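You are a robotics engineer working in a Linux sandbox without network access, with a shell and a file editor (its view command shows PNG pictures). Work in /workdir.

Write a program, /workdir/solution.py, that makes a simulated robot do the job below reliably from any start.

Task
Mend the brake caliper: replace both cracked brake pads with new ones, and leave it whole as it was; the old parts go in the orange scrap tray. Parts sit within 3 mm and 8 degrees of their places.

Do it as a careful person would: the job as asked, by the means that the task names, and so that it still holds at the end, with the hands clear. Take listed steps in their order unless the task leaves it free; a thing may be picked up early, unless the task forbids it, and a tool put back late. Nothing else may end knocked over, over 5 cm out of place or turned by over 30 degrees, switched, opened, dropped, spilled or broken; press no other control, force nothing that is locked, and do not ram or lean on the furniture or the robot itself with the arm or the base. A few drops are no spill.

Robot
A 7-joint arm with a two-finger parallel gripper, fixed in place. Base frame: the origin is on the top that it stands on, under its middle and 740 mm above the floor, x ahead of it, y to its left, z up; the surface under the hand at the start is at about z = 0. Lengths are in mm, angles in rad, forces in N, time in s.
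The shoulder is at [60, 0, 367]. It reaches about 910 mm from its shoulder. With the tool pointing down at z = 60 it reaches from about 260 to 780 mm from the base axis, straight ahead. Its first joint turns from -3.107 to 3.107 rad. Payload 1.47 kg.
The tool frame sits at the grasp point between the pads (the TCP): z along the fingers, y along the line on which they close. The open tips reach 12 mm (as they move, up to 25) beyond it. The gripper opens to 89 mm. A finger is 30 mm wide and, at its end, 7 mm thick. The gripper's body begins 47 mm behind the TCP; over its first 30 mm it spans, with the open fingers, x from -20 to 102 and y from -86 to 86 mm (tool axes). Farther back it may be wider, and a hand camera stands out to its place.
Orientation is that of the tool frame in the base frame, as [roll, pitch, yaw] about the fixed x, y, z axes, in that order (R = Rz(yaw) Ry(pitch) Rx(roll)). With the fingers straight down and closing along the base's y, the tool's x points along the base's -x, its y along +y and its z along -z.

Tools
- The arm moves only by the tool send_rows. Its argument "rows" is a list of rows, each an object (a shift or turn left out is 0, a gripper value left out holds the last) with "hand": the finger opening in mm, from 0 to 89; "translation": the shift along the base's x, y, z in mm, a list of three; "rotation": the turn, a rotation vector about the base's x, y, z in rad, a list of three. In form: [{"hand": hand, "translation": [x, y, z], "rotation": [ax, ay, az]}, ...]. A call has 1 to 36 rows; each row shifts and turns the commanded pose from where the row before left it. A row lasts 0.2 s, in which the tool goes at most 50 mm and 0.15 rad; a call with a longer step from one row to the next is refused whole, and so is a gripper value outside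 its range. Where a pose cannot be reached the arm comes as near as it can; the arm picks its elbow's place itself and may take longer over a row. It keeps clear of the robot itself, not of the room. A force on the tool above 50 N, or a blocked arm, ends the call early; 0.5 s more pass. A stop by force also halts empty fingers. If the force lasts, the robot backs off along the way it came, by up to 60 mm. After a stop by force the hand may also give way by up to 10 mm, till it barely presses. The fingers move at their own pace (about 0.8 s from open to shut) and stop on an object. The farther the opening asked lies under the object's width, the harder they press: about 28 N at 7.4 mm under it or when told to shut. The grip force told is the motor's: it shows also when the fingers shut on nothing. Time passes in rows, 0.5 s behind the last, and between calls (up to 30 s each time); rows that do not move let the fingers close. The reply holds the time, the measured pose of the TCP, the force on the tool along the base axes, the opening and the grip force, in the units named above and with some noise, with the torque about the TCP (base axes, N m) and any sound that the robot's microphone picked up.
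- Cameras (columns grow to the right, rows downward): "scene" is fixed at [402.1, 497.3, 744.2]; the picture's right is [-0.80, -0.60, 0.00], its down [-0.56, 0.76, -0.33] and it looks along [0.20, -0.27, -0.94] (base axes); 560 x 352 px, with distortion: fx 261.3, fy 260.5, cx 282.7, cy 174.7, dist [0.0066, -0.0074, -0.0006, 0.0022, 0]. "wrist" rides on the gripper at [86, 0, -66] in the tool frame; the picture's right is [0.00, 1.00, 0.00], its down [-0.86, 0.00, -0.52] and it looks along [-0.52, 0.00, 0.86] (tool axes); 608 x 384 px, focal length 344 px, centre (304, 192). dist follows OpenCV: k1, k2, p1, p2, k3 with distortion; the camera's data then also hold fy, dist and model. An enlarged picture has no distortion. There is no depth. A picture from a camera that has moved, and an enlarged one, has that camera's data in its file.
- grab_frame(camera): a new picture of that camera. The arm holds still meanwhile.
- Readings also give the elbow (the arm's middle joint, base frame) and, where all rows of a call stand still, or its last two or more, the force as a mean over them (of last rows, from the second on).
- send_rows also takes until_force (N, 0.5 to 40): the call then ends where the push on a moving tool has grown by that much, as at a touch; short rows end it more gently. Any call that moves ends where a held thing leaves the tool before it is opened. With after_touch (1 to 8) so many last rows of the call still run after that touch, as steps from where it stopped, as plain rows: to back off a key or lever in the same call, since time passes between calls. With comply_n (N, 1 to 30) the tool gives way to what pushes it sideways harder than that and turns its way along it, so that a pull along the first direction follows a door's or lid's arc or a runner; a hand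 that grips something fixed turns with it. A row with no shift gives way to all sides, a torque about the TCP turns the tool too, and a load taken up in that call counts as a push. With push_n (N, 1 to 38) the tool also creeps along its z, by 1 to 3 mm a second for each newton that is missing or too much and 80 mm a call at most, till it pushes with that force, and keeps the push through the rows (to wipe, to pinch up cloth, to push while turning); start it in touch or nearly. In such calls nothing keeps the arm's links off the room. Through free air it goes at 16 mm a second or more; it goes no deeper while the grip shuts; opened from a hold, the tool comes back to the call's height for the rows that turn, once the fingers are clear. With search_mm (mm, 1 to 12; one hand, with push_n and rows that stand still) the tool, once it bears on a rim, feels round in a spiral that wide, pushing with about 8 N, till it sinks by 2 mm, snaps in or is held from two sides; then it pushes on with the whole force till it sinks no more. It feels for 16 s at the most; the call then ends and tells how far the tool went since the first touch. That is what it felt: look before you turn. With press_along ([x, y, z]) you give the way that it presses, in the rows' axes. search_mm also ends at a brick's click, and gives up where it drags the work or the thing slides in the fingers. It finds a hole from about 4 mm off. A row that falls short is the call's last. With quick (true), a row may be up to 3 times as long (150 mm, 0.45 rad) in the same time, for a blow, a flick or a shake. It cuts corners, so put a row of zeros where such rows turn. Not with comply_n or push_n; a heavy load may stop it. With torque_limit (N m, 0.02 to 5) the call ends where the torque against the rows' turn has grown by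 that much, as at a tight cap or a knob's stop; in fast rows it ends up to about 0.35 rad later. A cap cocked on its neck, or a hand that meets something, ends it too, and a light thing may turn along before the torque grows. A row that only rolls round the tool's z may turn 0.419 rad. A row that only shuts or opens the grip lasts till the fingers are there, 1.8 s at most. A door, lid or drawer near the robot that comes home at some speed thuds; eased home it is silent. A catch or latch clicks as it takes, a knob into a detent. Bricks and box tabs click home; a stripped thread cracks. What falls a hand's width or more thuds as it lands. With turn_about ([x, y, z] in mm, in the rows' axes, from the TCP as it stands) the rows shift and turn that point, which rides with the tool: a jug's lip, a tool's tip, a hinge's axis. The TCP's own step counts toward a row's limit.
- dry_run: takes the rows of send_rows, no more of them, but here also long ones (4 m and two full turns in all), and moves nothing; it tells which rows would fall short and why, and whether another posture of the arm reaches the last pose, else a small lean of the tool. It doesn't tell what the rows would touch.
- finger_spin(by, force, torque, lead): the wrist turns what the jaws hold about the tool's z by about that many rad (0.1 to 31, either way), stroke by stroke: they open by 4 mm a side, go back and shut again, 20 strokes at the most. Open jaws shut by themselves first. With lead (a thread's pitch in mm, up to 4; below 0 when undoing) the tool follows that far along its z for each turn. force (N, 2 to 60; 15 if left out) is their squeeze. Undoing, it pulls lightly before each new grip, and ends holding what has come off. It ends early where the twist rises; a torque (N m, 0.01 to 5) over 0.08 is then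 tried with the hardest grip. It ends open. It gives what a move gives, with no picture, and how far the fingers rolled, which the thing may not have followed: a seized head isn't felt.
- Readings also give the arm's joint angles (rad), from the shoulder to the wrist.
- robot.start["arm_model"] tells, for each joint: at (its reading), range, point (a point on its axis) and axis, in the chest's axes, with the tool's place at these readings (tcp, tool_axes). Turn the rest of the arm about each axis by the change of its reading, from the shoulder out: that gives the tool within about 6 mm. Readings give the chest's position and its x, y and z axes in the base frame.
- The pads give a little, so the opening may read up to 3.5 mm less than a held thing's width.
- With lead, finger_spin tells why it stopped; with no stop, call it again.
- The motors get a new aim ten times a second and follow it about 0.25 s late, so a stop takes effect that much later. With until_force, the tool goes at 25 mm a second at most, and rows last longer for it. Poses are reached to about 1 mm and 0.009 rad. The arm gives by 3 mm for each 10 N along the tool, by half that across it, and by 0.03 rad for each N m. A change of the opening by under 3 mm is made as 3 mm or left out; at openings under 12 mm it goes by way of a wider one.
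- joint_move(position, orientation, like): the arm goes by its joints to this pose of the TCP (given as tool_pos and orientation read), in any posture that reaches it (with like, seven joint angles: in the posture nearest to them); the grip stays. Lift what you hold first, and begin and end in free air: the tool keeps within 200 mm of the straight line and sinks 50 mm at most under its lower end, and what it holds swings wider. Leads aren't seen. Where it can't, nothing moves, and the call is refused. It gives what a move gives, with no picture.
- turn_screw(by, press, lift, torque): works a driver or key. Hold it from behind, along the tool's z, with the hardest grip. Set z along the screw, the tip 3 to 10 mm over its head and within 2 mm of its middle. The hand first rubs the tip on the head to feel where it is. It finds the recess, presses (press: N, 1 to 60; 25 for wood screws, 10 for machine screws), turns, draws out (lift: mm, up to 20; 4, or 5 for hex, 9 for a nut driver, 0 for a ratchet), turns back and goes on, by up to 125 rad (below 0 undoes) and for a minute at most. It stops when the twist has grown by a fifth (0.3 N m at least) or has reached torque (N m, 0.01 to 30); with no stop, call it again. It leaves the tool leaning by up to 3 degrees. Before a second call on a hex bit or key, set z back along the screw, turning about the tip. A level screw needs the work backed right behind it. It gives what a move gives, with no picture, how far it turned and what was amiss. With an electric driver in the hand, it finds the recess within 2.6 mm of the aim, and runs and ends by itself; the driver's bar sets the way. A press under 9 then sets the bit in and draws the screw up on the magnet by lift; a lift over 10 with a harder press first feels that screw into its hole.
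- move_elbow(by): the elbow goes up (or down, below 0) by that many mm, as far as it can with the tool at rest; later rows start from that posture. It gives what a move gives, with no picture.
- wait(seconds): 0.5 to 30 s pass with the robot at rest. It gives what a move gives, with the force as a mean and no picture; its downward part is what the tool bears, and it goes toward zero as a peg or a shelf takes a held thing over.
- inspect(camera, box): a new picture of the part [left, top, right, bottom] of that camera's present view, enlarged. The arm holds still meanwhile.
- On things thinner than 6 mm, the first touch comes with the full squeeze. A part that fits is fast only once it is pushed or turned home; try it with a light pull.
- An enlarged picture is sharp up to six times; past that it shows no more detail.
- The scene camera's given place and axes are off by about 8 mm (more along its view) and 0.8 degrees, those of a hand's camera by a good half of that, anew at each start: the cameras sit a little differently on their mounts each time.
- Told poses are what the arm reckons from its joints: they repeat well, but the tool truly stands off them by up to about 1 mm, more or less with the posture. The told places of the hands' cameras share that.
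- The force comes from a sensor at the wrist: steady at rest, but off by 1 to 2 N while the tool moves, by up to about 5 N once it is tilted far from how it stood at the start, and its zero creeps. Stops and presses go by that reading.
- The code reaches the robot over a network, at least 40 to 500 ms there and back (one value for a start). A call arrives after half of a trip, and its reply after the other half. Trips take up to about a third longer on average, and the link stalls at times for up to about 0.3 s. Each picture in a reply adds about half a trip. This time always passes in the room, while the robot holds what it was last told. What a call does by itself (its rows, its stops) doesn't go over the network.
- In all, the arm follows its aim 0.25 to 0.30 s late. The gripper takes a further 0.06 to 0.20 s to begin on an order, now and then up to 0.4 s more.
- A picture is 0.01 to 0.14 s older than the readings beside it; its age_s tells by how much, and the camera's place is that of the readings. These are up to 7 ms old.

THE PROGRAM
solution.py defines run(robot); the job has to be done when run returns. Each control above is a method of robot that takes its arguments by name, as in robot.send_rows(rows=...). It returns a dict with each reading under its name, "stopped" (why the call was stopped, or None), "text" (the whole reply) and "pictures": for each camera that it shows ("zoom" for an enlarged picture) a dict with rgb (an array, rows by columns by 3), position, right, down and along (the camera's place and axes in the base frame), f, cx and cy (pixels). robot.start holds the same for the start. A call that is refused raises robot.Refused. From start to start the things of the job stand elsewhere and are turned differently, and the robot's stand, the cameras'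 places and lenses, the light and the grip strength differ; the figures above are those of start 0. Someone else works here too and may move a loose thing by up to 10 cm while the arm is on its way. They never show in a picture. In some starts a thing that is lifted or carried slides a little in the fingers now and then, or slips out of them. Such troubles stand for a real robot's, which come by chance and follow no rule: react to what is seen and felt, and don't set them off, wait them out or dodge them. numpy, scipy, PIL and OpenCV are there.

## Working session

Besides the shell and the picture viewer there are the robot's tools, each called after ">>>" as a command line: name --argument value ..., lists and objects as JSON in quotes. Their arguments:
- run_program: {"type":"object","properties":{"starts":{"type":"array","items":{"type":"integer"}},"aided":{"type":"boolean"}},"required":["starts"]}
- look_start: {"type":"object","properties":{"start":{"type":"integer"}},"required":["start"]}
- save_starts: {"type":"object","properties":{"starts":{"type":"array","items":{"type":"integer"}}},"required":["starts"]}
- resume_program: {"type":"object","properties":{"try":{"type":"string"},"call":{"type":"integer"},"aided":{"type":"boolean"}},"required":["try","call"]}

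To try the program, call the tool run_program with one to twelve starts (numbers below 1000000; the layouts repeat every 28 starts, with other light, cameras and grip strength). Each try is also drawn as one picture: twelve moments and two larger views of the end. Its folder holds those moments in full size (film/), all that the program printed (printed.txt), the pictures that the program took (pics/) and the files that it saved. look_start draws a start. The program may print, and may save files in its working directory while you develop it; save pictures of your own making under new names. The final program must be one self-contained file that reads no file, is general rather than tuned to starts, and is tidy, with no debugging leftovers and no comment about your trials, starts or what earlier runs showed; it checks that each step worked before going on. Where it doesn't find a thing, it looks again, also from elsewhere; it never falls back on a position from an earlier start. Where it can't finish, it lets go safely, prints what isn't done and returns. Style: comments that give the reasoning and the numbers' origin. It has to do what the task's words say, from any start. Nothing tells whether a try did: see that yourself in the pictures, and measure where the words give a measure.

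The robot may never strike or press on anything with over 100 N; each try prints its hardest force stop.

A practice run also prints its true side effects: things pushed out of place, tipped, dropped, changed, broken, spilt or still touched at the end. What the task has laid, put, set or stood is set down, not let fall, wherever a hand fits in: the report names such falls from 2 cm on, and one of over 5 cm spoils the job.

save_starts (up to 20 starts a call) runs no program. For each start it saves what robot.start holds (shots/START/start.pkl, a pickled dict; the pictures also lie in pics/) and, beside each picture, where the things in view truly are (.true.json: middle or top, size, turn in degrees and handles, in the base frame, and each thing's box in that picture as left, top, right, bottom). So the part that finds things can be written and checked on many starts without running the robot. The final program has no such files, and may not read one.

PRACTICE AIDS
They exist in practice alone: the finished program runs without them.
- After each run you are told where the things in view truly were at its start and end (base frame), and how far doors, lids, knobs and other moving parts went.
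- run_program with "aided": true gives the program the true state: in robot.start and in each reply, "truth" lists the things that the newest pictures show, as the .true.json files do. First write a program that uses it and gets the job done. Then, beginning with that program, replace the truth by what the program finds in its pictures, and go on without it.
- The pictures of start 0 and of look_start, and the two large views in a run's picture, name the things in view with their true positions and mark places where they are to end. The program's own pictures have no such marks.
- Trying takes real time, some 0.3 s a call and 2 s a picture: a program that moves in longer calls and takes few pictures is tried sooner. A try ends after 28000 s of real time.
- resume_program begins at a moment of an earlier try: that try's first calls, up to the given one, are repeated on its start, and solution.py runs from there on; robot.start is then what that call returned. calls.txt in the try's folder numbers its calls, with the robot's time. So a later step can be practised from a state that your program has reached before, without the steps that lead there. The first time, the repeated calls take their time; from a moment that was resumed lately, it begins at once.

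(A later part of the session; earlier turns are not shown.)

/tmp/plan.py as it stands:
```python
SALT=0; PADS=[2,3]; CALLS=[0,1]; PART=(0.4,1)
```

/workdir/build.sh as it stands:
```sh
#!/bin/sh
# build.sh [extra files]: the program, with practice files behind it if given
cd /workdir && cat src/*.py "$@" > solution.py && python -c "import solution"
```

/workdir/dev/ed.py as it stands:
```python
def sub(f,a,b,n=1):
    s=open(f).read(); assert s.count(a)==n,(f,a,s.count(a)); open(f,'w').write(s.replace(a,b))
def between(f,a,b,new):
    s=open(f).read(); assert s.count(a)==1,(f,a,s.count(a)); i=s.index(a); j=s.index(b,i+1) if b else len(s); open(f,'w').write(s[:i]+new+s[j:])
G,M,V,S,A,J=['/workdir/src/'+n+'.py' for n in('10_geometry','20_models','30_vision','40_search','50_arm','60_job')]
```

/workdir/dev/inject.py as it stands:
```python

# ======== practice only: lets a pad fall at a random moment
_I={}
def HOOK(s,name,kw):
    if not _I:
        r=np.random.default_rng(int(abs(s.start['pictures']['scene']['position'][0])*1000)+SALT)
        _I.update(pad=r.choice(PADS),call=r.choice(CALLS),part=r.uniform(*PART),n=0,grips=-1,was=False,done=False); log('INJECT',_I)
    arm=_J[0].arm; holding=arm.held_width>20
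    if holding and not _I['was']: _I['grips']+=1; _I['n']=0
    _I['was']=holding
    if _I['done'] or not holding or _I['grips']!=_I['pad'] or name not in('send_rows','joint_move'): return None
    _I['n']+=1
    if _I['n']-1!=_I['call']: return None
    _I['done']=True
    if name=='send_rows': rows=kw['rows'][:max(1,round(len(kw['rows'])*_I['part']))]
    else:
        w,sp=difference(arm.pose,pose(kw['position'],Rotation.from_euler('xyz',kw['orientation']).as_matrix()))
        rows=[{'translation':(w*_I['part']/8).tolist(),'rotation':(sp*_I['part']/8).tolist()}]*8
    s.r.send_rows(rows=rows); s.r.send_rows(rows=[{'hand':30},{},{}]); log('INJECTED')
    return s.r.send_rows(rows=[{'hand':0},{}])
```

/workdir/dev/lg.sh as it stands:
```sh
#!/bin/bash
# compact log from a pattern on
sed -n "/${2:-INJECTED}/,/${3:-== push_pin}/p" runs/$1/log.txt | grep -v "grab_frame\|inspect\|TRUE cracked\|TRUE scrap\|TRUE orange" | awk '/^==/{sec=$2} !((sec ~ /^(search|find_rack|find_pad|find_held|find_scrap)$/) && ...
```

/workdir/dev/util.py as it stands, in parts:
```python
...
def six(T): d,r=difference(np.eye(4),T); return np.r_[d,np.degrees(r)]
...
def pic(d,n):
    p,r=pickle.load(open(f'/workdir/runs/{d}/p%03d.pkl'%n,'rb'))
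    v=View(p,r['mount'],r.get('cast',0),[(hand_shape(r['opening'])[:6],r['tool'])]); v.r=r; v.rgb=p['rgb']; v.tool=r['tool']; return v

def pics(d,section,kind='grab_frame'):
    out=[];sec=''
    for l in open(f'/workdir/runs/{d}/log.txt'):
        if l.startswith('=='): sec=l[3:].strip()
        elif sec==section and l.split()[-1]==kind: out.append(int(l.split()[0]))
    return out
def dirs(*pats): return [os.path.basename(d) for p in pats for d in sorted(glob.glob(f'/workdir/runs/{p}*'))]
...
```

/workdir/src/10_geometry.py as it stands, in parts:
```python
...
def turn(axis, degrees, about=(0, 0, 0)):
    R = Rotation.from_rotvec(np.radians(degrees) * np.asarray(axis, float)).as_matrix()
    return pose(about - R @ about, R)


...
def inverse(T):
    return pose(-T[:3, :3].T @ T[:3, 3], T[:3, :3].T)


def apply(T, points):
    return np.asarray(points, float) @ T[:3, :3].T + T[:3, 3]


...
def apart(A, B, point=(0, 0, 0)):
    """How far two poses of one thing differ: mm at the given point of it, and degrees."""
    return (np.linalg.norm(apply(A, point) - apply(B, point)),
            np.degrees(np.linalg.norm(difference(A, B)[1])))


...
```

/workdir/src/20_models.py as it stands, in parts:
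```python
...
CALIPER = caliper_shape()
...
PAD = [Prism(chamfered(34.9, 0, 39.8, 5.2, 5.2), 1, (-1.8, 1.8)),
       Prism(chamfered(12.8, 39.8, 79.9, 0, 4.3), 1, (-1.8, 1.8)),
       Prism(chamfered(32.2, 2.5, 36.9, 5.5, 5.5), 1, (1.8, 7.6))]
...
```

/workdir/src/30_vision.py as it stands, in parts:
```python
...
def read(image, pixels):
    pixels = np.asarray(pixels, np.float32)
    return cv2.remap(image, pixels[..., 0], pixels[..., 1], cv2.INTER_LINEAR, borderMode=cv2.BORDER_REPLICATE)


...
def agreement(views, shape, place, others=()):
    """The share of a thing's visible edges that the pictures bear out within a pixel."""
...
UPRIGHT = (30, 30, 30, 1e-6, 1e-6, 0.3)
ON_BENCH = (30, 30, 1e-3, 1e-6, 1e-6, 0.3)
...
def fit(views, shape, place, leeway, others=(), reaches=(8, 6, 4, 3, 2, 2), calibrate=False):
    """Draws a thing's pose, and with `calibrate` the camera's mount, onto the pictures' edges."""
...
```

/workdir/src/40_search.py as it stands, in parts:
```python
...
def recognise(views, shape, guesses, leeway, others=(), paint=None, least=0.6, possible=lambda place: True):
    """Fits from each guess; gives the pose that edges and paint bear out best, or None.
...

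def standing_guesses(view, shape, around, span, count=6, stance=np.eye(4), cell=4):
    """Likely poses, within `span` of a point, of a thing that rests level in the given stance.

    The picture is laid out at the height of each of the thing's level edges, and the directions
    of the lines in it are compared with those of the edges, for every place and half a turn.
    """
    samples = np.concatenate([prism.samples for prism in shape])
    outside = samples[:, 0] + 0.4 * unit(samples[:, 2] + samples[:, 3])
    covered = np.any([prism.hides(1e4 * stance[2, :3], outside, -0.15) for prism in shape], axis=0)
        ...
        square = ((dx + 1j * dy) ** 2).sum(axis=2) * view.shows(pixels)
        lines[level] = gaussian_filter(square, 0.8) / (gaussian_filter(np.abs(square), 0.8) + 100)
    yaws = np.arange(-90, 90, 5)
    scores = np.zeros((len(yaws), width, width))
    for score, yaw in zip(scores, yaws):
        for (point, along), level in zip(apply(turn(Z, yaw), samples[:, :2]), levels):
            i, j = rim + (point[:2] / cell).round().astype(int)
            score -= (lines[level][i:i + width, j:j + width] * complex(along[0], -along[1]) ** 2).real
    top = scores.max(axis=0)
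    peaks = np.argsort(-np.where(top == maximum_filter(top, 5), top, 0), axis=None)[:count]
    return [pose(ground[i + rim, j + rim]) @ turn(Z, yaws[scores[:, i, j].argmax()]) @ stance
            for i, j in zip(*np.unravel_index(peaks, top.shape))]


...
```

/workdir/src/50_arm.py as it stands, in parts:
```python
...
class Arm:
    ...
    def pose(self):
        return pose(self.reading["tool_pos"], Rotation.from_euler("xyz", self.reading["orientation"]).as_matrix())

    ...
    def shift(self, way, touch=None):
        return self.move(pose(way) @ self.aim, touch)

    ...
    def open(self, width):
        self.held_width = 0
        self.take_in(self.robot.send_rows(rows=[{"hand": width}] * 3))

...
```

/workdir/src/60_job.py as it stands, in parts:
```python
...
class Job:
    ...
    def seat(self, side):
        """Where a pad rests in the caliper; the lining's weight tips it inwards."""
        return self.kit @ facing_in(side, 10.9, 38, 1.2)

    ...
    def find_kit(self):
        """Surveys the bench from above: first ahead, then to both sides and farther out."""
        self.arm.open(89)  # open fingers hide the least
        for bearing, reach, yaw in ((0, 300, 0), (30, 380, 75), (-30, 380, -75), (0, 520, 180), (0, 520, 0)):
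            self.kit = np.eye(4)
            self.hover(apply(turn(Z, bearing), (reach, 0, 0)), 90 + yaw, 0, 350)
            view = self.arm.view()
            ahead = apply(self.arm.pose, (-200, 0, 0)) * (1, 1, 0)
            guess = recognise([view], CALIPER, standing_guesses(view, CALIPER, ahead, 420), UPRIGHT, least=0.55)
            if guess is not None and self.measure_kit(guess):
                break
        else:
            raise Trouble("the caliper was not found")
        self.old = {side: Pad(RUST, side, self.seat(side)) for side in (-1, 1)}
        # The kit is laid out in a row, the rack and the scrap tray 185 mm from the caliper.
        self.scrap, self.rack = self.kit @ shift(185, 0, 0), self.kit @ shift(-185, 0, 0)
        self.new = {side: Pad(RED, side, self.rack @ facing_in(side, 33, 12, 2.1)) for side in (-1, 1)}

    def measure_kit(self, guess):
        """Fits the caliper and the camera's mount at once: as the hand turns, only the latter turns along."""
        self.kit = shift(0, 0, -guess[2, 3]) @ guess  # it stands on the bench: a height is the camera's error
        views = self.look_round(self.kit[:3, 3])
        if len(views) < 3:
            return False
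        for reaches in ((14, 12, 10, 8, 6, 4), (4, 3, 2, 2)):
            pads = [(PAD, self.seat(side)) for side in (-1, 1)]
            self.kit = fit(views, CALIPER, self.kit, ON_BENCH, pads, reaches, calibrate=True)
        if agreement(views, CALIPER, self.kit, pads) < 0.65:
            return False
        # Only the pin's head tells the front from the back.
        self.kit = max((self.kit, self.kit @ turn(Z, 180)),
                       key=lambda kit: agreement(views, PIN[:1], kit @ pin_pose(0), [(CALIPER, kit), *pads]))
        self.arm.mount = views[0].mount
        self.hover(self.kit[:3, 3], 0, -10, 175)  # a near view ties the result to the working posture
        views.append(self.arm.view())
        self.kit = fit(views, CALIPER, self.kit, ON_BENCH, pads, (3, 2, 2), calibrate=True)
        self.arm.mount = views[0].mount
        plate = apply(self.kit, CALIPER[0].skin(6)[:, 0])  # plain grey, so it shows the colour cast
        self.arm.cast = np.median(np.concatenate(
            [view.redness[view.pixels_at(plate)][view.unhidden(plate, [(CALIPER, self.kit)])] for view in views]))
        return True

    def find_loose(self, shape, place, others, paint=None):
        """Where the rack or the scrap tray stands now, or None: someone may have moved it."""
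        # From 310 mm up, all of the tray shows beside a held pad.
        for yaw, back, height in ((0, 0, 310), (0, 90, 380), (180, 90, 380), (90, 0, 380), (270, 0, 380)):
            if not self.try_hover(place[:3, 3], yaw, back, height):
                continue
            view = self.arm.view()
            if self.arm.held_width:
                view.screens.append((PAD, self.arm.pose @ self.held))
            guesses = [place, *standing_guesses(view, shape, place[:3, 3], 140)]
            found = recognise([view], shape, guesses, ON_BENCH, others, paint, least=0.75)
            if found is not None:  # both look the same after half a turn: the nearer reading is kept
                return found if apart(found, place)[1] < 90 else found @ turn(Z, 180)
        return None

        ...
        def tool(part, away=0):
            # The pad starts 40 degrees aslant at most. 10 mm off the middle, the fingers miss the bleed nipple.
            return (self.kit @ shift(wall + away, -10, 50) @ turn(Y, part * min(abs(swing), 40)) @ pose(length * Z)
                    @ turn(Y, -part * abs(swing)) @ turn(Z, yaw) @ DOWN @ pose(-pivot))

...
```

View /workdir/m.png

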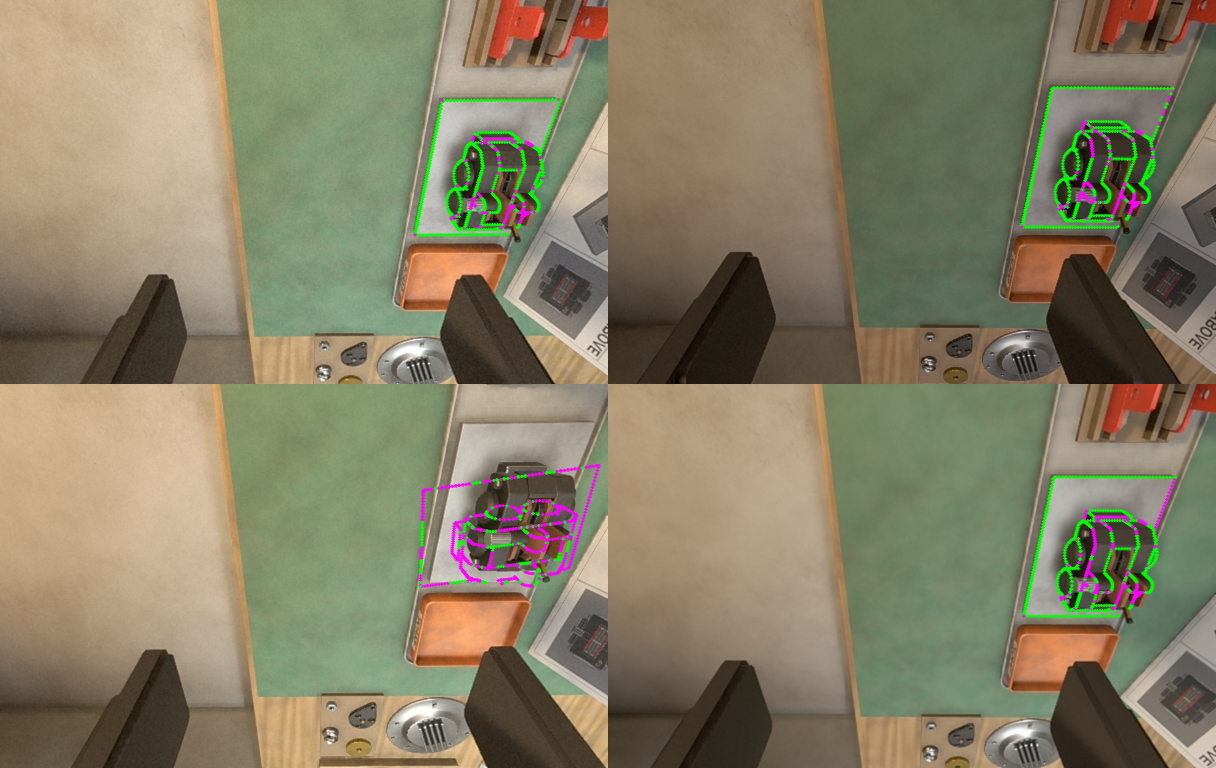

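```bash
cd /workdir && export OMP_NUM_THREADS=1 && python3 - <<'E'
exec(open('dev/ed.py').read())
between(S,"    top = scores.max(axis=0)","\n\n\ndef ",'''    peaks = np.argsort(-np.where(scores == maximum_filter(scores, 5), scores, 0), axis=None)[:count]
    return [pose(ground[i + rim, j + rim]) @ turn(Z, yaws[k]) @ stance
            for k, i, j in zip(*np.unravel_index(peaks, scores.shape))]''')
sub(S,"span, count=6, stance","span, count, stance")
sub(J,"CALIPER, ahead, 420)","CALIPER, ahead, 420, 40)"); sub(J,"place[:3, 3], 140)]","place[:3, 3], 140, 20)]")
between(J,"        if len(views) < 3:","        # Only the pin's head",'''        # Each view alone is off by the mount's error, 10 mm or so, which cancels in their mean.
        grid = [self.kit @ shift(x, y, 0) for x, y in product(range(-24, 25, 8), repeat=2)]
        seen = {view: recognise([view], CALIPER, grid, UPRIGHT, least=0.5) for view in views}
        views = [view for view in views if seen[view] is not None]
        if len(views) < 3:
            return False
        self.kit[:2, 3] = np.mean([seen[view][:2, 3] for view in views], axis=0)
        for view in views:
            view.mount = inverse(views[0].told) @ self.kit @ inverse(seen[views[0]]) @ views[0].told
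        for _ in range(2):
            pads = [(PAD, self.seat(side)) for side in (-1, 1)]
            self.kit = fit(views, CALIPER, self.kit, ON_BENCH, pads, calibrate=True)
        if agreement(views, CALIPER, self.kit, pads) < 0.6:
            return False
''')
E
cat > /tmp/k.py <<'E'
exec(open('/workdir/dev/util.py').read())
for d in dirs(*sys.argv[1:]):
    v=pic(d,4); t=[t for t in v.r['truth'] if t['name']=='brake caliper'][0]; K=pose((*t['centre'][:2],0))@turn(Z,t['yaw'])
    t0=time.time(); G=standing_guesses(v,CALIPER,apply(v.tool,(-200,0,0))*(1,1,0),420,40)
    rank=[k for k,g in enumerate(G) if apart(g,K)[0]<18 and apart(g,K)[1]<6]; g=recognise([v],CALIPER,G,UPRIGHT,least=.55)
    vs=[pic(d,n) for n in pics(d,'measure_kit')[:5]]
    j=Job.__new__(Job); j.look_round=lambda s:vs[:4]; j.hover=lambda *a:0
    def view(s):
        w=vs[4] if vs[4].tool[2,3]<200 else pic(d,16); w.mount=s.mount; return w
    j.arm=type('A',(),{'view':view})()
    r=j.measure_kit(g if g is not None else vs[0].r['kit'])
    print(d[9:],rank,g is not None,r,six(inverse(K)@j.kit)[[0,1,5]],six(j.arm.mount).round(1),'%.2f %.0fs'%(agreement(vs[:4],CALIPER,j.kit,[(PAD,j.seat(s)) for s in(-1,1)]),time.time()-t0))
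E
python3 /tmp/k.py 017 015_start1[039]; grep -h "^kit" runs/017_start{21,29}/log.txt;  sed -n '/== draw_pin/,/== scrap_pad/p' runs/017_start29/log.txt | grep "PIN\|touch=38" | cut -c1-130
```

```text
21 [1] True True [ 0.37 -0.36 -0.43] [-0.8 -2.5 -1.4  0.  -0.2  0.8] 0.84 10s
27 [0] True True [-0.19 -0.23 -0.01] [ 3.6  1.9 -2.9  0.  -0.4 -0.5] 0.85 10s
28 [0] True True [-1.22 -0.64 -0.05] [ 2.8  1.4  6.7 -0.2 -0.3 -0.1] 0.83 10s
29 [1] True True [-0.   -0.25  0.04] [ 0.8  3.7  5.1 -0.2 -0.2 -0.3] 0.83 10s
30 [3, 15] True True [ 0.38  0.37 -0.17] [ 0.3 -4.2  3.2  0.  -0.1 -0.5] 0.82 11s
31 [2] True True [ 0.   -0.74  0.08] [-3.7 -1.2 -4.2  1.   0.1 -0.1] 0.82 11s
38 [8, 21] True True [-0.18 -0.04  0.01] [-6.5  0.7  6.3  0.1 -0.3  0.5] 0.81 11s
51 [0] True True [ 0.28 -1.28 -0.03] [ 2.5 -1.5 -0.8  0.3  0.3  0.3] 0.83 11s
10 [7] True True [-0.08  0.16  0.32] [-2.  -2.1  5.9 -0.1  0.3  0.1] 0.83 12s
13 [2] True True [ 0.82 -0.35 -0.  ] [ 4.5  3.1  0.6 -0.1 -0.4 -0.1] 0.78 11s
19 [0] True True [-0.38  0.11  0.17] [ 0.7 -2.7  7.2  0.  -0.2 -0.3] 0.81 11s
kit [420.4 229.6 0. -0. -0. -0.4] mount [-0.8 -2.5 -1.4 0. -0.2 0.8] True
kit [420. 229.7 0. -0. 0. 0. ] mount [ 0.8 3.7 5.1 -0.2 -0.2 -0.4] True
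> recognise PIN [-0.6 0.2 89.8 -0. -0. 0.9] e0.80 c1.00 0.4s
29 send_ t52 [ -0.2 -95.6 105.8 -0.2 0.1 -0.1] F [-0.2 -0.1 0.1] op 15.6 touch=38
> recognise PIN [ 0.9 -48.6 88. 3.8 0. -0.9] e0.88 c1.00 0.3s
```

```bash
cd /workdir && grep -B3 -A1 "== after_slip" runs/017_start29/log.txt | cut -c1-140; ./build.sh dev/harness.py dev/inject.py /tmp/plan.py
```

```text
(no output)
```

>>> run_program --starts '[21,27,29,31,38,51]' --aided true

```text
start 21: the program ran to its end; ended at 418 s after 240 calls; force stops 0; side effects: none; picture: runs/018_start21/film.png
truly, at the start (base frame, mm): new brake pad middle [235.0, 201.0, 52.0], turned 0.0 degrees; new brake pad middle [235.0, 259.0, 52.0], turned 180.0 degrees; pad pin middle [420.0, 222.0, 90.0], turned 0.0 degrees; cracked brake pad middle [420.0, 223.0, 78.0], turned 0.0 degrees; cracked brake pad middle [420.0, 237.0, 78.0], turned 180.0 degrees; scrap top [605.0, 230.0, 8.0], turned 0.0 degrees; brake caliper middle [420.0, 230.0, 51.0], turned 0.0 degrees; grey job tray middle [420.0, 230.0, 6.0], turned 0.0 degrees; pad rack middle [235.0, 230.0, 16.0], turned 0.0 degrees; leaflet middle [415.0, 455.0, 133.0], turned -7.0 degrees; orange scrap tray middle [605.0, 230.0, 17.0], turned 0.0 degrees
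truly, at the end (base frame, mm): new brake pad middle [431.0, 219.0, 78.0], turned 3.0 degrees; new brake pad middle [545.0, 219.0, 35.0], turned -90.0 degrees; pad pin middle [434.0, 168.0, 87.0], turned 4.0 degrees; cracked brake pad middle [608.0, 246.0, 13.0], turned 0.0 degrees; cracked brake pad middle [607.0, 207.0, 17.0], turned -180.0 degrees; scrap top [606.0, 230.0, 8.0], turned 0.0 degrees; brake caliper middle [430.0, 226.0, 51.0], turned 3.0 degrees; orange scrap tray middle [606.0, 230.0, 16.0], turned 0.0 degrees; grey job tray middle [421.0, 230.0, 6.0], turned 0.0 degrees; leaflet middle [415.0, 455.0, 133.0], turned -7.0 degrees; pad rack middle [236.0, 229.0, 16.0], turned 0.0 degrees; inner release ramp middle [806.0, 97.0, 12.0], turned 155.0 degrees; adjuster nut middle [780.0, 36.0, 13.0], turned 0.0 degrees; finned derby cover middle [855.0, 227.0, 14.0], turned -160.0 degrees
Stopped: a new pad cannot be stood upright. Not done: fit the back new pad; push the pin home; check the caliper.

start 27: the program ran to its end; ended at 456 s after 266 calls; force stops 0; side effects: none; picture: runs/018_start27/film.png
truly, at the start (base frame, mm): new brake pad middle [235.0, 201.0, 52.0], turned 0.0 degrees; new brake pad middle [235.0, 259.0, 52.0], turned 180.0 degrees; pad pin middle [420.0, 222.0, 90.0], turned 0.0 degrees; cracked brake pad middle [420.0, 223.0, 78.0], turned 0.0 degrees; cracked brake pad middle [420.0, 237.0, 78.0], turned 180.0 degrees; scrap top [605.0, 230.0, 8.0], turned 0.0 degrees; brake caliper middle [420.0, 230.0, 51.0], turned 0.0 degrees; grey job tray middle [420.0, 230.0, 6.0], turned 0.0 degrees; leaflet middle [416.0, 493.0, 133.0], turned 10.0 degrees; orange scrap tray middle [605.0, 230.0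, 17.0], turned 0.0 degrees; pad rack middle [235.0, 230.0, 16.0], turned 0.0 degrees
truly, at the end (base frame, mm): new brake pad middle [420.0, 223.0, 78.0], turned 0.0 degrees; new brake pad middle [420.0, 238.0, 78.0], turned -180.0 degrees; pad pin middle [420.0, 222.0, 90.0], turned 0.0 degrees; cracked brake pad middle [606.0, 253.0, 13.0], turned 0.0 degrees; cracked brake pad middle [606.0, 209.0, 17.0], turned -180.0 degrees; scrap top [605.0, 230.0, 8.0], turned 0.0 degrees; brake caliper middle [420.0, 230.0, 51.0], turned 0.0 degrees; grey job tray middle [420.0, 230.0, 6.0], turned 0.0 degrees; leaflet middle [416.0, 493.0, 133.0], turned 10.0 degrees; pad rack middle [234.0, 227.0, 16.0], turned 1.0 degrees; orange scrap tray middle [605.0, 230.0, 17.0], turned 0.0 degrees
Done: both pads are replaced, the pin is home and the cracked pads are in the scrap tray.

start 29: the program ran to its end; ended at 434 s after 281 calls; force stops 0; side effects: none; picture: runs/018_start29/film.png
truly, at the start (base frame, mm): new brake pad middle [235.0, 201.0, 52.0], turned 0.0 degrees; new brake pad middle [235.0, 259.0, 52.0], turned 180.0 degrees; pad pin middle [420.0, 222.0, 90.0], turned 0.0 degrees; cracked brake pad middle [420.0, 223.0, 78.0], turned 0.0 degrees; cracked brake pad middle [420.0, 237.0, 78.0], turned 180.0 degrees; scrap top [605.0, 230.0, 8.0], turned 0.0 degrees; brake caliper middle [420.0, 230.0, 51.0], turned 0.0 degrees; pad rack middle [235.0, 230.0, 16.0], turned 0.0 degrees; grey job tray middle [420.0, 230.0, 6.0], turned 0.0 degrees; leaflet middle [460.0, 449.0, 133.0], turned -7.0 degrees; orange scrap tray middle [605.0, 230.0, 17.0], turned 0.0 degrees; yellow cloth middle [8.0, 316.0, 23.0], its own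 corners [[-89.0, 282.0, 1.0], [9.0, 366.0, 1.0], [121.0, 286.0, 1.0], [87.0, 313.0, 19.0]], 18% lying open
truly, at the end (base frame, mm): new brake pad middle [420.0, 223.0, 78.0], turned 0.0 degrees; new brake pad middle [420.0, 237.0, 78.0], turned 180.0 degrees; pad pin middle [420.0, 222.0, 90.0], turned 0.0 degrees; cracked brake pad middle [608.0, 249.0, 13.0], turned 0.0 degrees; cracked brake pad middle [605.0, 206.0, 17.0], turned -179.0 degrees; scrap top [605.0, 230.0, 8.0], turned 0.0 degrees; brake caliper middle [420.0, 230.0, 51.0], turned 0.0 degrees; leaflet middle [460.0, 449.0, 133.0], turned -7.0 degrees; grey job tray middle [420.0, 230.0, 6.0], turned 0.0 degrees; pad rack middle [235.0, 230.0, 16.0], turned 0.0 degrees; orange scrap tray middle [605.0, 230.0, 17.0], turned 0.0 degrees
Done: both pads are replaced, the pin is home and the cracked pads are in the scrap tray.

start 31: the program ran to its end; ended at 293 s after 201 calls; force stops 0; side effects: none; picture: runs/018_start31/film.png
truly, at the start (base frame, mm): new brake pad middle [235.0, 201.0, 52.0], turned 0.0 degrees; new brake pad middle [235.0, 259.0, 52.0], turned 180.0 degrees; pad pin middle [420.0, 222.0, 90.0], turned 0.0 degrees; cracked brake pad middle [420.0, 223.0, 78.0], turned 0.0 degrees; cracked brake pad middle [420.0, 237.0, 78.0], turned 180.0 degrees; scrap top [605.0, 230.0, 8.0], turned 0.0 degrees; leaflet middle [459.0, 452.0, 133.0], turned -5.0 degrees; brake caliper middle [420.0, 230.0, 51.0], turned 0.0 degrees; grey job tray middle [420.0, 230.0, 6.0], turned 0.0 degrees; pad rack middle [235.0, 230.0, 16.0], turned 0.0 degrees; orange scrap tray middle [605.0, 230.0, 17.0], turned 0.0 degrees; yellow cloth middle [8.0,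 316.0, 23.0], its own corners [[-89.0, 282.0, 1.0], [9.0, 366.0, 1.0], [121.0, 286.0, 1.0], [87.0, 313.0, 19.0]], 18% lying open
truly, at the end (base frame, mm): new brake pad middle [420.0, 223.0, 78.0], turned 0.0 degrees; new brake pad middle [420.0, 237.0, 78.0], turned -180.0 degrees; pad pin middle [420.0, 222.0, 90.0], turned 0.0 degrees; cracked brake pad middle [608.0, 250.0, 13.0], turned 1.0 degrees; cracked brake pad middle [607.0, 204.0, 17.0], turned 179.0 degrees; scrap top [605.0, 230.0, 8.0], turned 0.0 degrees; brake caliper middle [420.0, 230.0, 51.0], turned 0.0 degrees; leaflet middle [459.0, 452.0, 133.0], turned -5.0 degrees; grey job tray middle [420.0, 230.0, 6.0], turned 0.0 degrees; pad rack middle [235.0, 230.0, 16.0], turned 0.0 degrees; orange scrap tray middle [605.0, 230.0, 17.0], turned 0.0 degrees
Done: both pads are replaced, the pin is home and the cracked pads are in the scrap tray.

start 38: the program ran to its end; ended at 321 s after 216 calls; force stops 0; side effects: none; picture: runs/018_start38/film.png
truly, at the start (base frame, mm): new brake pad middle [185.0, 201.0, 52.0], turned 0.0 degrees; new brake pad middle [185.0, 259.0, 52.0], turned 180.0 degrees; pad pin middle [370.0, 222.0, 90.0], turned 0.0 degrees; cracked brake pad middle [370.0, 223.0, 78.0], turned 0.0 degrees; cracked brake pad middle [370.0, 237.0, 78.0], turned 180.0 degrees; scrap top [555.0, 230.0, 8.0], turned 0.0 degrees; leaflet middle [412.0, 463.0, 133.0], turned -6.0 degrees; brake caliper middle [370.0, 230.0, 51.0], turned 0.0 degrees; grey job tray middle [370.0, 230.0, 6.0], turned 0.0 degrees; pad rack middle [185.0, 230.0, 16.0], turned 0.0 degrees; orange scrap tray middle [555.0, 230.0, 17.0], turned 0.0 degrees
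truly, at the end (base frame, mm): new brake pad middle [370.0, 223.0, 78.0], turned 0.0 degrees; new brake pad middle [89.0, 241.0, 11.0], turned 79.0 degrees; pad pin middle [370.0, 172.0, 87.0], turned 0.0 degrees; cracked brake pad middle [556.0, 250.0, 13.0], turned 0.0 degrees; cracked brake pad middle [555.0, 207.0, 17.0], turned 180.0 degrees; scrap top [555.0, 230.0, 8.0], turned 0.0 degrees; yellow cloth middle [-42.0, 316.0, 23.0], its own corners [[-139.0, 282.0, 1.0], [-41.0, 366.0, 1.0], [71.0, 286.0, 1.0], [37.0, 313.0, 19.0]], 18% lying open; pad rack middle [185.0, 229.0, 16.0], turned 0.0 degrees; brake caliper middle [370.0, 230.0, 51.0], turned 0.0 degrees; grey job tray middle [370.0, 230.0, 6.0], turned 0.0 degrees
Stopped: a new pad could not be seated. Not done: fit the back new pad; push the pin home; check the caliper.

start 51: the program ran to its end; ended at 315 s after 213 calls; force stops 0; side effects: none; picture: runs/018_start51/film.png
truly, at the start (base frame, mm): new brake pad middle [238.0, 47.0, 52.0], turned -45.0 degrees; new brake pad middle [278.0, 88.0, 52.0], turned 135.0 degrees; pad pin middle [383.0, -69.0, 90.0], turned -45.0 degrees; cracked brake pad middle [384.0, -69.0, 78.0], turned -45.0 degrees; cracked brake pad middle [394.0, -58.0, 78.0], turned 135.0 degrees; scrap top [520.0, -194.0, 8.0], turned -45.0 degrees; brake caliper middle [389.0, -63.0, 51.0], turned -45.0 degrees; grey job tray middle [389.0, -63.0, 6.0], turned -45.0 degrees; pad rack middle [258.0, 67.0, 16.0], turned -45.0 degrees; leaflet middle [681.0, 54.0, 133.0], turned -29.0 degrees; orange scrap tray middle [520.0, -194.0, 17.0], turned -45.0 degrees
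truly, at the end (base frame, mm): new brake pad middle [384.0, -69.0, 78.0], turned -45.0 degrees; new brake pad middle [394.0, -58.0, 78.0], turned 135.0 degrees; pad pin middle [383.0, -69.0, 90.0], turned -45.0 degrees; cracked brake pad middle [537.0, -179.0, 13.0], turned -45.0 degrees; cracked brake pad middle [502.0, -214.0, 17.0], turned 135.0 degrees; scrap top [520.0, -194.0, 8.0], turned -45.0 degrees; brake caliper middle [389.0, -63.0, 51.0], turned -45.0 degrees; grey job tray middle [389.0, -63.0, 6.0], turned -45.0 degrees; pad rack middle [258.0, 67.0, 16.0], turned -45.0 degrees; orange scrap tray middle [520.0, -194.0, 17.0], turned -45.0 degrees; leaflet middle [681.0, 54.0, 133.0], turned -29.0 degrees
Done: both pads are replaced, the pin is home and the cracked pads are in the scrap tray.
```

```bash
cd /workdir && python3 dev/sum.py 018; grep -A3 INJECTED runs/018*/log.txt | grep "TRUE new" | cut -c10-130
```

```text
018_start21 Stopped: a new pad cannot be stood upright 418 {'slip': 1, 'search': 1, 'straighten': 5, 'pick': 1, 'held': 4, 'pin': -2} kit80 meas73 pin71 pad-- held-- scra64 rack-- sear80
018_start27 Done 456 {'slip': 1, 'search': 1, 'straighten': 1, 'pick': 2, 'held': 2, 'push': 3} kit74 meas70 pin77 pad-- held80 scra-- rack-- sear83
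018_start29 Done 434 {'slip': 1, 'search': 2, 'straighten': 1, 'pick': 2, 'held': 3, 'push': 2} kit77 meas71 pin72 pad-- sear81 held75 scra68 rack78
018_start31 Done 293 {'pick': 1, 'push': 2} kit79 meas62 pin63 pad62 held79 scra80 rack88
018_start38 Stopped: a new pad could not be seated 320 {'slip': 1, 'search': 1, 'pick': 4, 'held': -1, 'pin': -2, 'push': -1} kit75 meas69 pin73 pad-- held77 scra77 rack86 sear71
018_start51 Done 315 {'slip': 1, 'search': 1, 'pick': 1, 'push': 1} kit80 meas70 pin73 pad-- held79 scra80 rack79 sear79
start21/log.txt-TRUE new brake pad [-133.1 -34.5 33. ] -112.0 90
start27/log.txt-TRUE new brake pad [-186.9 -21.5 34. ] -179.0 62
start29/log.txt-TRUE new brake pad [-182.1 -18.1 34. ] -180.0 62
start31/log.txt-TRUE new brake pad [-185.1 -27.7 52. ] 0.0 2
start31/log.txt-TRUE new brake pad [-185. 29.3 52. ] 180.0 2
start38/log.txt-TRUE new brake pad [ 0.3 -7. 78. ] 0.0 2
start38/log.txt-TRUE new brake pad [-280.7 11.5 11. ] 79.0 106
start51/log.txt-TRUE new brake pad [-184.1 -27.4 52. ] -45.0 3
start51/log.txt-TRUE new brake pad [-184.9 28.4 52. ] 135.0 3
```

```bash
cd /workdir && dev/lg.sh 018_start21 | grep -v " 78\.\]\|TRUE pad rack" | head -58; echo; dev/lg.sh 018_start38 | grep -v " 78\.\]" | sed -n '8,34p'; sed -n '/== scrap_pad/,/== lay_in/p' runs/018_start29/log.txt | head -20 | grep "recog\|=="
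```

```text
INJECTED
143  [-185.1 33.6 124.3 2.5 0.1 -0.1] F [0 0.3 -0.3] op 0.0 T8
TRUE new  [-133.1 -34.5 33.] -112.0 90
== after_slip
144  [-185.3 32.6 235.5 2.7 -0.1 -0.1] F [0.1 0.2 -0.4] op 0.0
145  [-185.2 32.8 236 2.6 0 -0.1] F [-0.1 0.4 -0.3] op 38.1
== find_rack
> RACK None 0.5s
> RACK None 0.6s
> RACK [-184.9 -1.6 0 0 0 -0.1] e0.77 c1.00 0.6s
== find_pad
> PAD None 0.0s
== search
> PAD [-170.7 -20.4 36.6 -57.5 85.3 -84.2] [-133.5 -35.1 33.3] e0.80 c0.98 1.0s
== pick
> plan_grip ('[-114.8 -42.7 51 0.7 -0.2 68.4]', 'tip in pad', '[0 9.1 60.]', 90) 0.2s
171  [-185.4 69.8 234.8 0 0.2 0.1] F [0.1 0.1 0.] op 38.1
172 joint [-114.6 -43 235.1 0.7 -0.1 68.3] F [-0.2 0.5 -0.1] op 38.1
173  [-114.4 -42.8 154.7 0.8 0 68.2] F [-0.1 -0.2 -0.1] op 38.1
174  [-114.8 -43.2 86.1 0.8 0 68.2] F [-0.1 0.3 -0.2] op 38.1 T5
175  [-114.7 -43.1 51.2 0.8 0 68.2] F [-0.1 0.2 0.1] op 38.1 T5
176  [-114.6 -43.1 51.3 0.8 -0.1 68.2] F [0.2 0.3 0.3] op 26.0
TRUE new  [-134.1 -35.5 33.] -112.0 90
177  [-114.8 -43 100.7 0.7 -0.1 68.2] F [-0.2 0.2 -1.4] op 26.0 T8
TRUE new  [-134.1 -35.5 82.] -112.0 90
178  [-115.6 -43.1 234.9 0.7 -0.1 68.2] F [0 0.3 -1.6] op 26.0
TRUE new  [-135.1 -35.5 216.] -112.0 90
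== insert
== find_held
TRUE new  [-6.4 19.4 216.] -161.0 90
TRUE new  [-7.4 19.4 217.] -160.0 90
> PAD [-20.2 56 219.5 -20.4 116.2 -116.5] [-6.6 18.4 216.6] e0.75 c0.96 0.1s
TRUE new  [-7.4 19.4 216.] -160.0 90
held [-0.1 8.7 59.8] swing 89.7
== straighten
185 joint [101.9 -10.1 234.3 0.1 -0.1 89.8] F [-0.2 0.3 -1.7] op 26.0
TRUE new  [81.8 -10 216.] -91.0 89
186  [102.4 -9.9 165.2 -38.7 -38.8 83.9] F [-0.6 1.4 -2.6] op 26.0
TRUE new  [102.8 -9.9 138.] -91.0 40
187  [101.2 -10 142.4 -38.3 -38.5 84.2] F [-2 0.9 -2.] op 26.0 T10 stopped in row 8: the force on the
TRUE new  [0.8 -6.6 79.] 0.0 3
TRUE new  [101.8 -9.9 115.] -91.0 40
188  [104.4 -8.4 138.9 -36.9 -37.3 85.1] F [-20.5 0 1.] op 26.0
TRUE new  [103.8 -7.9 111.] -90.0 42
189  [116.8 -9.9 238.5 -38.9 -38.9 83.8] F [-0.3 1.3 -2.] op 26.0
TRUE new  [117.8 -9.8 211.] -91.0 40
TRUE pad pin [1.1 -58.6 87.] 1.0 94
TRUE brake caliper [0.7 -0.6 51.] 0.0 0
== find_held
TRUE new  [-8.4 19.4 216.] -160.0 89
TRUE new  [-7.4 19.4 216.] -160.0 89
> PAD None 0.1s
> PAD [-21 56.5 219.1 -20.5 116 -116.8] [-7.4 18.8 216.4] e0.77 c0.96 7.7s
held [0.2 8.8 60.2] swing 89.6
== straighten
196 joint [102.6 -10.1 234.4 0 0 90.1] F [0 0.2 -1.6] op 26.0
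TRUE new  [81.8 -10 216.] -90.0 89
197  [102 -10.6 165.8 -38.5 -38.8 83.8] F [-0.5 1.1 -2.3] op 26.0

== find_rack
> RACK [-185.2 -0.5 0 0 0 -0.] e0.86 c1.00 0.6s
== find_pad
> PAD None 0.0s
== search
> PAD [-244.3 3 26 -85 -72.7 50.9] [-281 11.1 12.] e0.71 c0.81 1.0s
== pick
> plan_grip ('[-300.9 14.2 28 5.3 0 78.8]', 'tip in pad', '[0 4.6 63.1]', -110) 0.2s
166  [-184.8 71.9 234.8 0 -0.1 0.1] F [-0.1 0.4 0.5] op 38.0
167 joint [-300 11.6 234.7 5.2 -0.2 78.8] F [0 -0.2 0.1] op 38.0
168  [-298.8 11.9 154.7 5.1 0 78.7] F [0.1 0 0.5] op 38.0
169  [-298.7 11.1 130.3 5.2 -0.1 78.7] F [0.2 0.3 0.4] op 38.0 T5
170  [-298.7 11.1 130.4 5.2 -0.2 78.7] F [0.3 0.1 0.3] op 38.0
171  [-298.9 11.7 170.8 5.3 -0.3 78.7] F [0.2 -0.2 0.6] op 38.0
== find_rack
> RACK [-185.1 -0.8 0 0 0 0.1] e0.88 c1.00 0.7s
== find_pad
> PAD [-244.3 3.4 26.3 -85.3 -72.8 50.8] [-280.9 11.5 12.1] e0.81 c0.99 0.0s
== pick
> plan_grip ('[-300.9 14.7 28 5.1 -0.1 78.7]', 'tip in pad', '[0 4.6 63.1]', -110) 0.2s
179  [-272.5 29.4 200.1 0.2 0 0.] F [-0.1 0 0.5] op 38.0
180  [-272.8 29.2 235.6 0.3 0 0.] F [0 0.2 0.1] op 38.0
181 joint [-299.4 12.7 235 5.1 -0.3 78.8] F [0 0 0.5] op 38.0
182  [-299 11.6 154.7 5 -0.2 78.8] F [0 0.2 0.6] op 38.0
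183  [-299.1 12.6 129.6 5.1 -0.3 78.7] F [0.1 0.2 0.4] op 38.0 T5
184  [-299 12.6 129.7 5.1 -0.3 78.7] F [0.1 0.2 0.4] op 38.0
185  [-298.9 12.4 169.7 5.2 -0.4 78.7] F [-0.1 0.6 0.2] op 38.0
== scrap_pad
== find_pad
> recognise PAD None 0.0s
== search
> recognise PAD [ -0.1 -10.9 38. -1.1 -0.1 -0. ] [-0.1 -7.1 77.9] e0.88 c0.84 0.9s
== pick
```

```bash
cd /workdir && wc -l src/*.py && cat src/50_arm.py
```

```text
  153 src/10_geometry.py
   63 src/20_models.py
  153 src/30_vision.py
  128 src/40_search.py
  162 src/50_arm.py
  450 src/60_job.py
 1109 total
# ---------------------------------------------------------------- the arm

DOWN = pose(rotation=[[0, 1, 0], [1, 0, 0], [0, 0, -1]])  # closing along x, the camera on the +y side


class Slipped(Exception):
    """What the fingers held has left them."""


class Arm:
    def __init__(self, robot):
        self.robot, self.reading = robot, robot.start
        # Rows add to the commanded pose, which the arm follows only to about 1 mm. Counting from
        # the measured pose would add that error up, so the commanded one is kept here.
        self.aim = self.pose
        self.mount, self.cast = np.eye(4), 0  # the hand camera's errors, once they are measured
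        self.held_width = 0

    @property
    def pose(self):
        return pose(self.reading["tool_pos"], Rotation.from_euler("xyz", self.reading["orientation"]).as_matrix())

    def take_in(self, reply):
        self.reading = reply
        if reply["opening"] < self.held_width - 6:  # well beyond the 3.5 mm that the pads give
            self.held_width, self.aim = 0, self.pose
            raise Slipped

    def posture(self, goal):
        """Joint angles for a tool pose with the elbow up, where it is clear of the bench."""
        start, model = self.robot.start, self.robot.start["arm_model"]
        chest = pose(start["chest position"], np.transpose(start["chest axes"]))
        bearing = np.arctan2(*(goal[:3, 3] - apply(chest, model["point"][0]))[1::-1])
        roll = (bearing - np.arctan2(-goal[0, 1], goal[1, 1])) % (2 * np.pi) - np.pi
        angles = np.array([bearing, -0.1, 0, 2.2, 0, 1.1, roll])  # a bent arm, hand down
        for _ in range(40):
            link, axes, points = chest, [], []
            for axis, point, change in zip(unit(np.array(model["axis"])), model["point"], angles - model["at"]):
                axes.append(link[:3, :3] @ axis)
                points.append(apply(link, point))
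                link = link @ turn(axis, np.degrees(change), point)
            tool = link @ pose(model["tcp"], np.transpose(model["tool_axes"]))
            way, spin = difference(tool, goal)
            # 300 mm weigh as much as a radian; the last row keeps the third joint at zero.
            J = np.vstack([np.cross(axes, tool[:3, 3] - points).T / 300, np.transpose(axes), np.eye(7)[2]])
            step = np.linalg.solve(J.T @ J + 1e-4 * np.eye(7), J.T @ [*way / 300, *spin, -angles[2]])
            angles += step / max(1, np.abs(step).max() / 0.3)
        angles[6] = (angles[6] + np.pi) % (2 * np.pi) - np.pi
        return angles

    def travel(self, goal):
        """A move through free air, by the joints, which also unwinds the wrist."""
        self.take_in(self.robot.joint_move(position=goal[:3, 3].tolist(), like=self.posture(goal).tolist(),
                                           orientation=Rotation.from_matrix(goal[:3, :3]).as_euler("xyz").tolist()))
        self.aim = goal
        if apart(self.pose, goal)[0] > 8:
            self.aim = self.pose
            raise Trouble(f"the arm was stopped on its way ({self.reading['stopped']})")

    def move(self, goal, touch=None):
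        """A straight move; with `touch` (N) a slow one that ends at that push. True if it got there."""
        way, spin = difference(self.aim, goal)
        stride, twist = (4, 0.05) if touch else (40, 0.13)  # per row of 0.2 s
        count = min(36, 1 + int(max(np.linalg.norm(way) / stride, np.linalg.norm(spin) / twist)))
        rows = [{"translation": (way / count).tolist(), "rotation": (spin / count).tolist()}] * count
        self.take_in(self.robot.send_rows(rows=rows, **({"until_force": touch} if touch else {})))
        part = 1
        if self.reading["stopped"]:  # the command then stays on its line, as far as the tool got
            part = np.clip(difference(self.aim, self.pose)[0] @ way / (way @ way + 1e-9), 0, 1)
        self.aim = pose(self.aim[:3, 3] + part * way, Rotation.from_rotvec(part * spin).as_matrix() @ self.aim[:3, :3])
        if max(apart(self.aim, self.pose)) > 4:
            self.aim = self.pose
            return False
        return not self.reading["stopped"]

    def shift(self, way, touch=None):
        return self.move(pose(way) @ self.aim, touch)

    def rise(self, height):
        if self.aim[2, 3] < height - 1:
            self.shift((height - self.aim[2, 3]) * Z)

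    def open(self, width):
        self.held_width = 0
        self.take_in(self.robot.send_rows(rows=[{"hand": width}] * 3))

    def grip(self, width):
        """Shuts the fingers; True if they stop on something of about that width."""
        self.open(0)
        if abs(self.reading["opening"] - width) < 3.5:
            self.held_width = self.reading["opening"]
        return self.held_width > 0

    def view(self, enlarge=None):
        """A picture from the hand's camera, or the enlarged part of it around the given points."""
        self.take_in(self.robot.wait(seconds=0.5))  # a picture is up to 0.14 s older than its pose
        # The edges by which a thing is held do show, so fingers that hold count as a little open.
        screens = [(hand_shape(self.reading["opening"] + 5 * bool(self.held_width))[:6], self.pose)]
        view = View(self.robot.grab_frame(camera="wrist")["pictures"]["wrist"], self.mount, self.cast, screens)
        if enlarge is None:
            return view
        pixels = view.project(enlarge)
        half = view.size * np.clip(((np.ptp(pixels, axis=0) + 30) / view.size).max(), 0.4, 0.9) / 2
        middle = ((pixels.min(axis=0) + pixels.max(axis=0)) / 2).clip(half, view.size - half)
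        reply = self.robot.inspect(camera="wrist", box=[int(edge) for edge in (*middle - half, *middle + half)])
        return View(reply["pictures"]["zoom"], self.mount, self.cast, screens)


# ---------------------------------------------------------------- grips

TAB_WIDTH, HEAD_WIDTH = 26, 16
SPREAD = 12  # the fingers open this much wider than what they take or let go
PIN_GRIP = shift(0, -48, 16) @ DOWN  # in the pin's frame: clear of the ear and above the piston caps


def swing_of(held):
    """Degrees by which a held pad (its pose in the tool's frame) points towards the camera's side."""
    return np.degrees(np.arctan2(-held[0, 2], -held[2, 2]))


def share_held(held):
    """The share of the tab's straight edges, 42 to 76 mm up the pad, that lies between the fingers."""
    x, _, z = apply(held, list(product([0], (-1.5, -0.5, 0.5, 1.5), range(42, 77, 2)))).T
    return np.mean((np.abs(x) < 15) & (z < fingertip(TAB_WIDTH)))


def hand_points(opening):
    """Points all over the hand, closely set on the fingers."""
    return np.concatenate([np.vstack([prism.corners, prism.skin(4 if k < 4 else 12)[:, 0]])
                           for k, prism in enumerate(hand_shape(opening))])


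def plan_grip(place, things, camera_side):
    """A tool pose that takes a pad by the two edges of its tab and touches nothing else.

    The edges are used because a finger does not fit between two tabs. A standing pad is taken in
    line with the tool; a lying one from above, so that it sticks out of the fingers sideways.
    Where there is a choice, the camera faces `camera_side`.
    """
    options = []
    for swing, flip in product(range(-110, 111, 10), (0, 180)):
        # 4 mm towards its back, the 30 mm wide fingers stay 8 mm off the neighbouring tab.
        frame = shift(0, -4, TAB[2]) @ turn(X, swing) @ DOWN @ turn(Z, flip)
        axes = (place @ frame)[:3, :3].T
        lean = angle(axes[2], -Z)
        for aside, depth in product(range(-20, 21, 4), range(-12, 14)) if lean < 40 else ():
            tool = frame @ shift(aside, 0, depth - fingertip(TAB_WIDTH))
            share = share_held(inverse(tool))
            awkward = lean / 150 + 0.25 * (swing != 0) + 0.05 * (axes[0] @ camera_side < 0)
            options += [(awkward + (abs(aside) - depth) / 60 - min(share, 0.7), place @ tool)] if share > 0.2 else []
    best, lowest, points = None, np.inf, hand_points(TAB_WIDTH + SPREAD)
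    for cost, tool in sorted(options, key=lambda option: option[0]):
        if cost >= lowest:
            break
        room = clearance(apply(tool, points), things, 3).min()
        if room > 0.5 and cost + (3 - room) / 10 < lowest:
            best, lowest = tool, cost + (3 - room) / 10
    if best is None:
        raise Trouble("a pad lies where the fingers cannot get at its tab")
    return best
```

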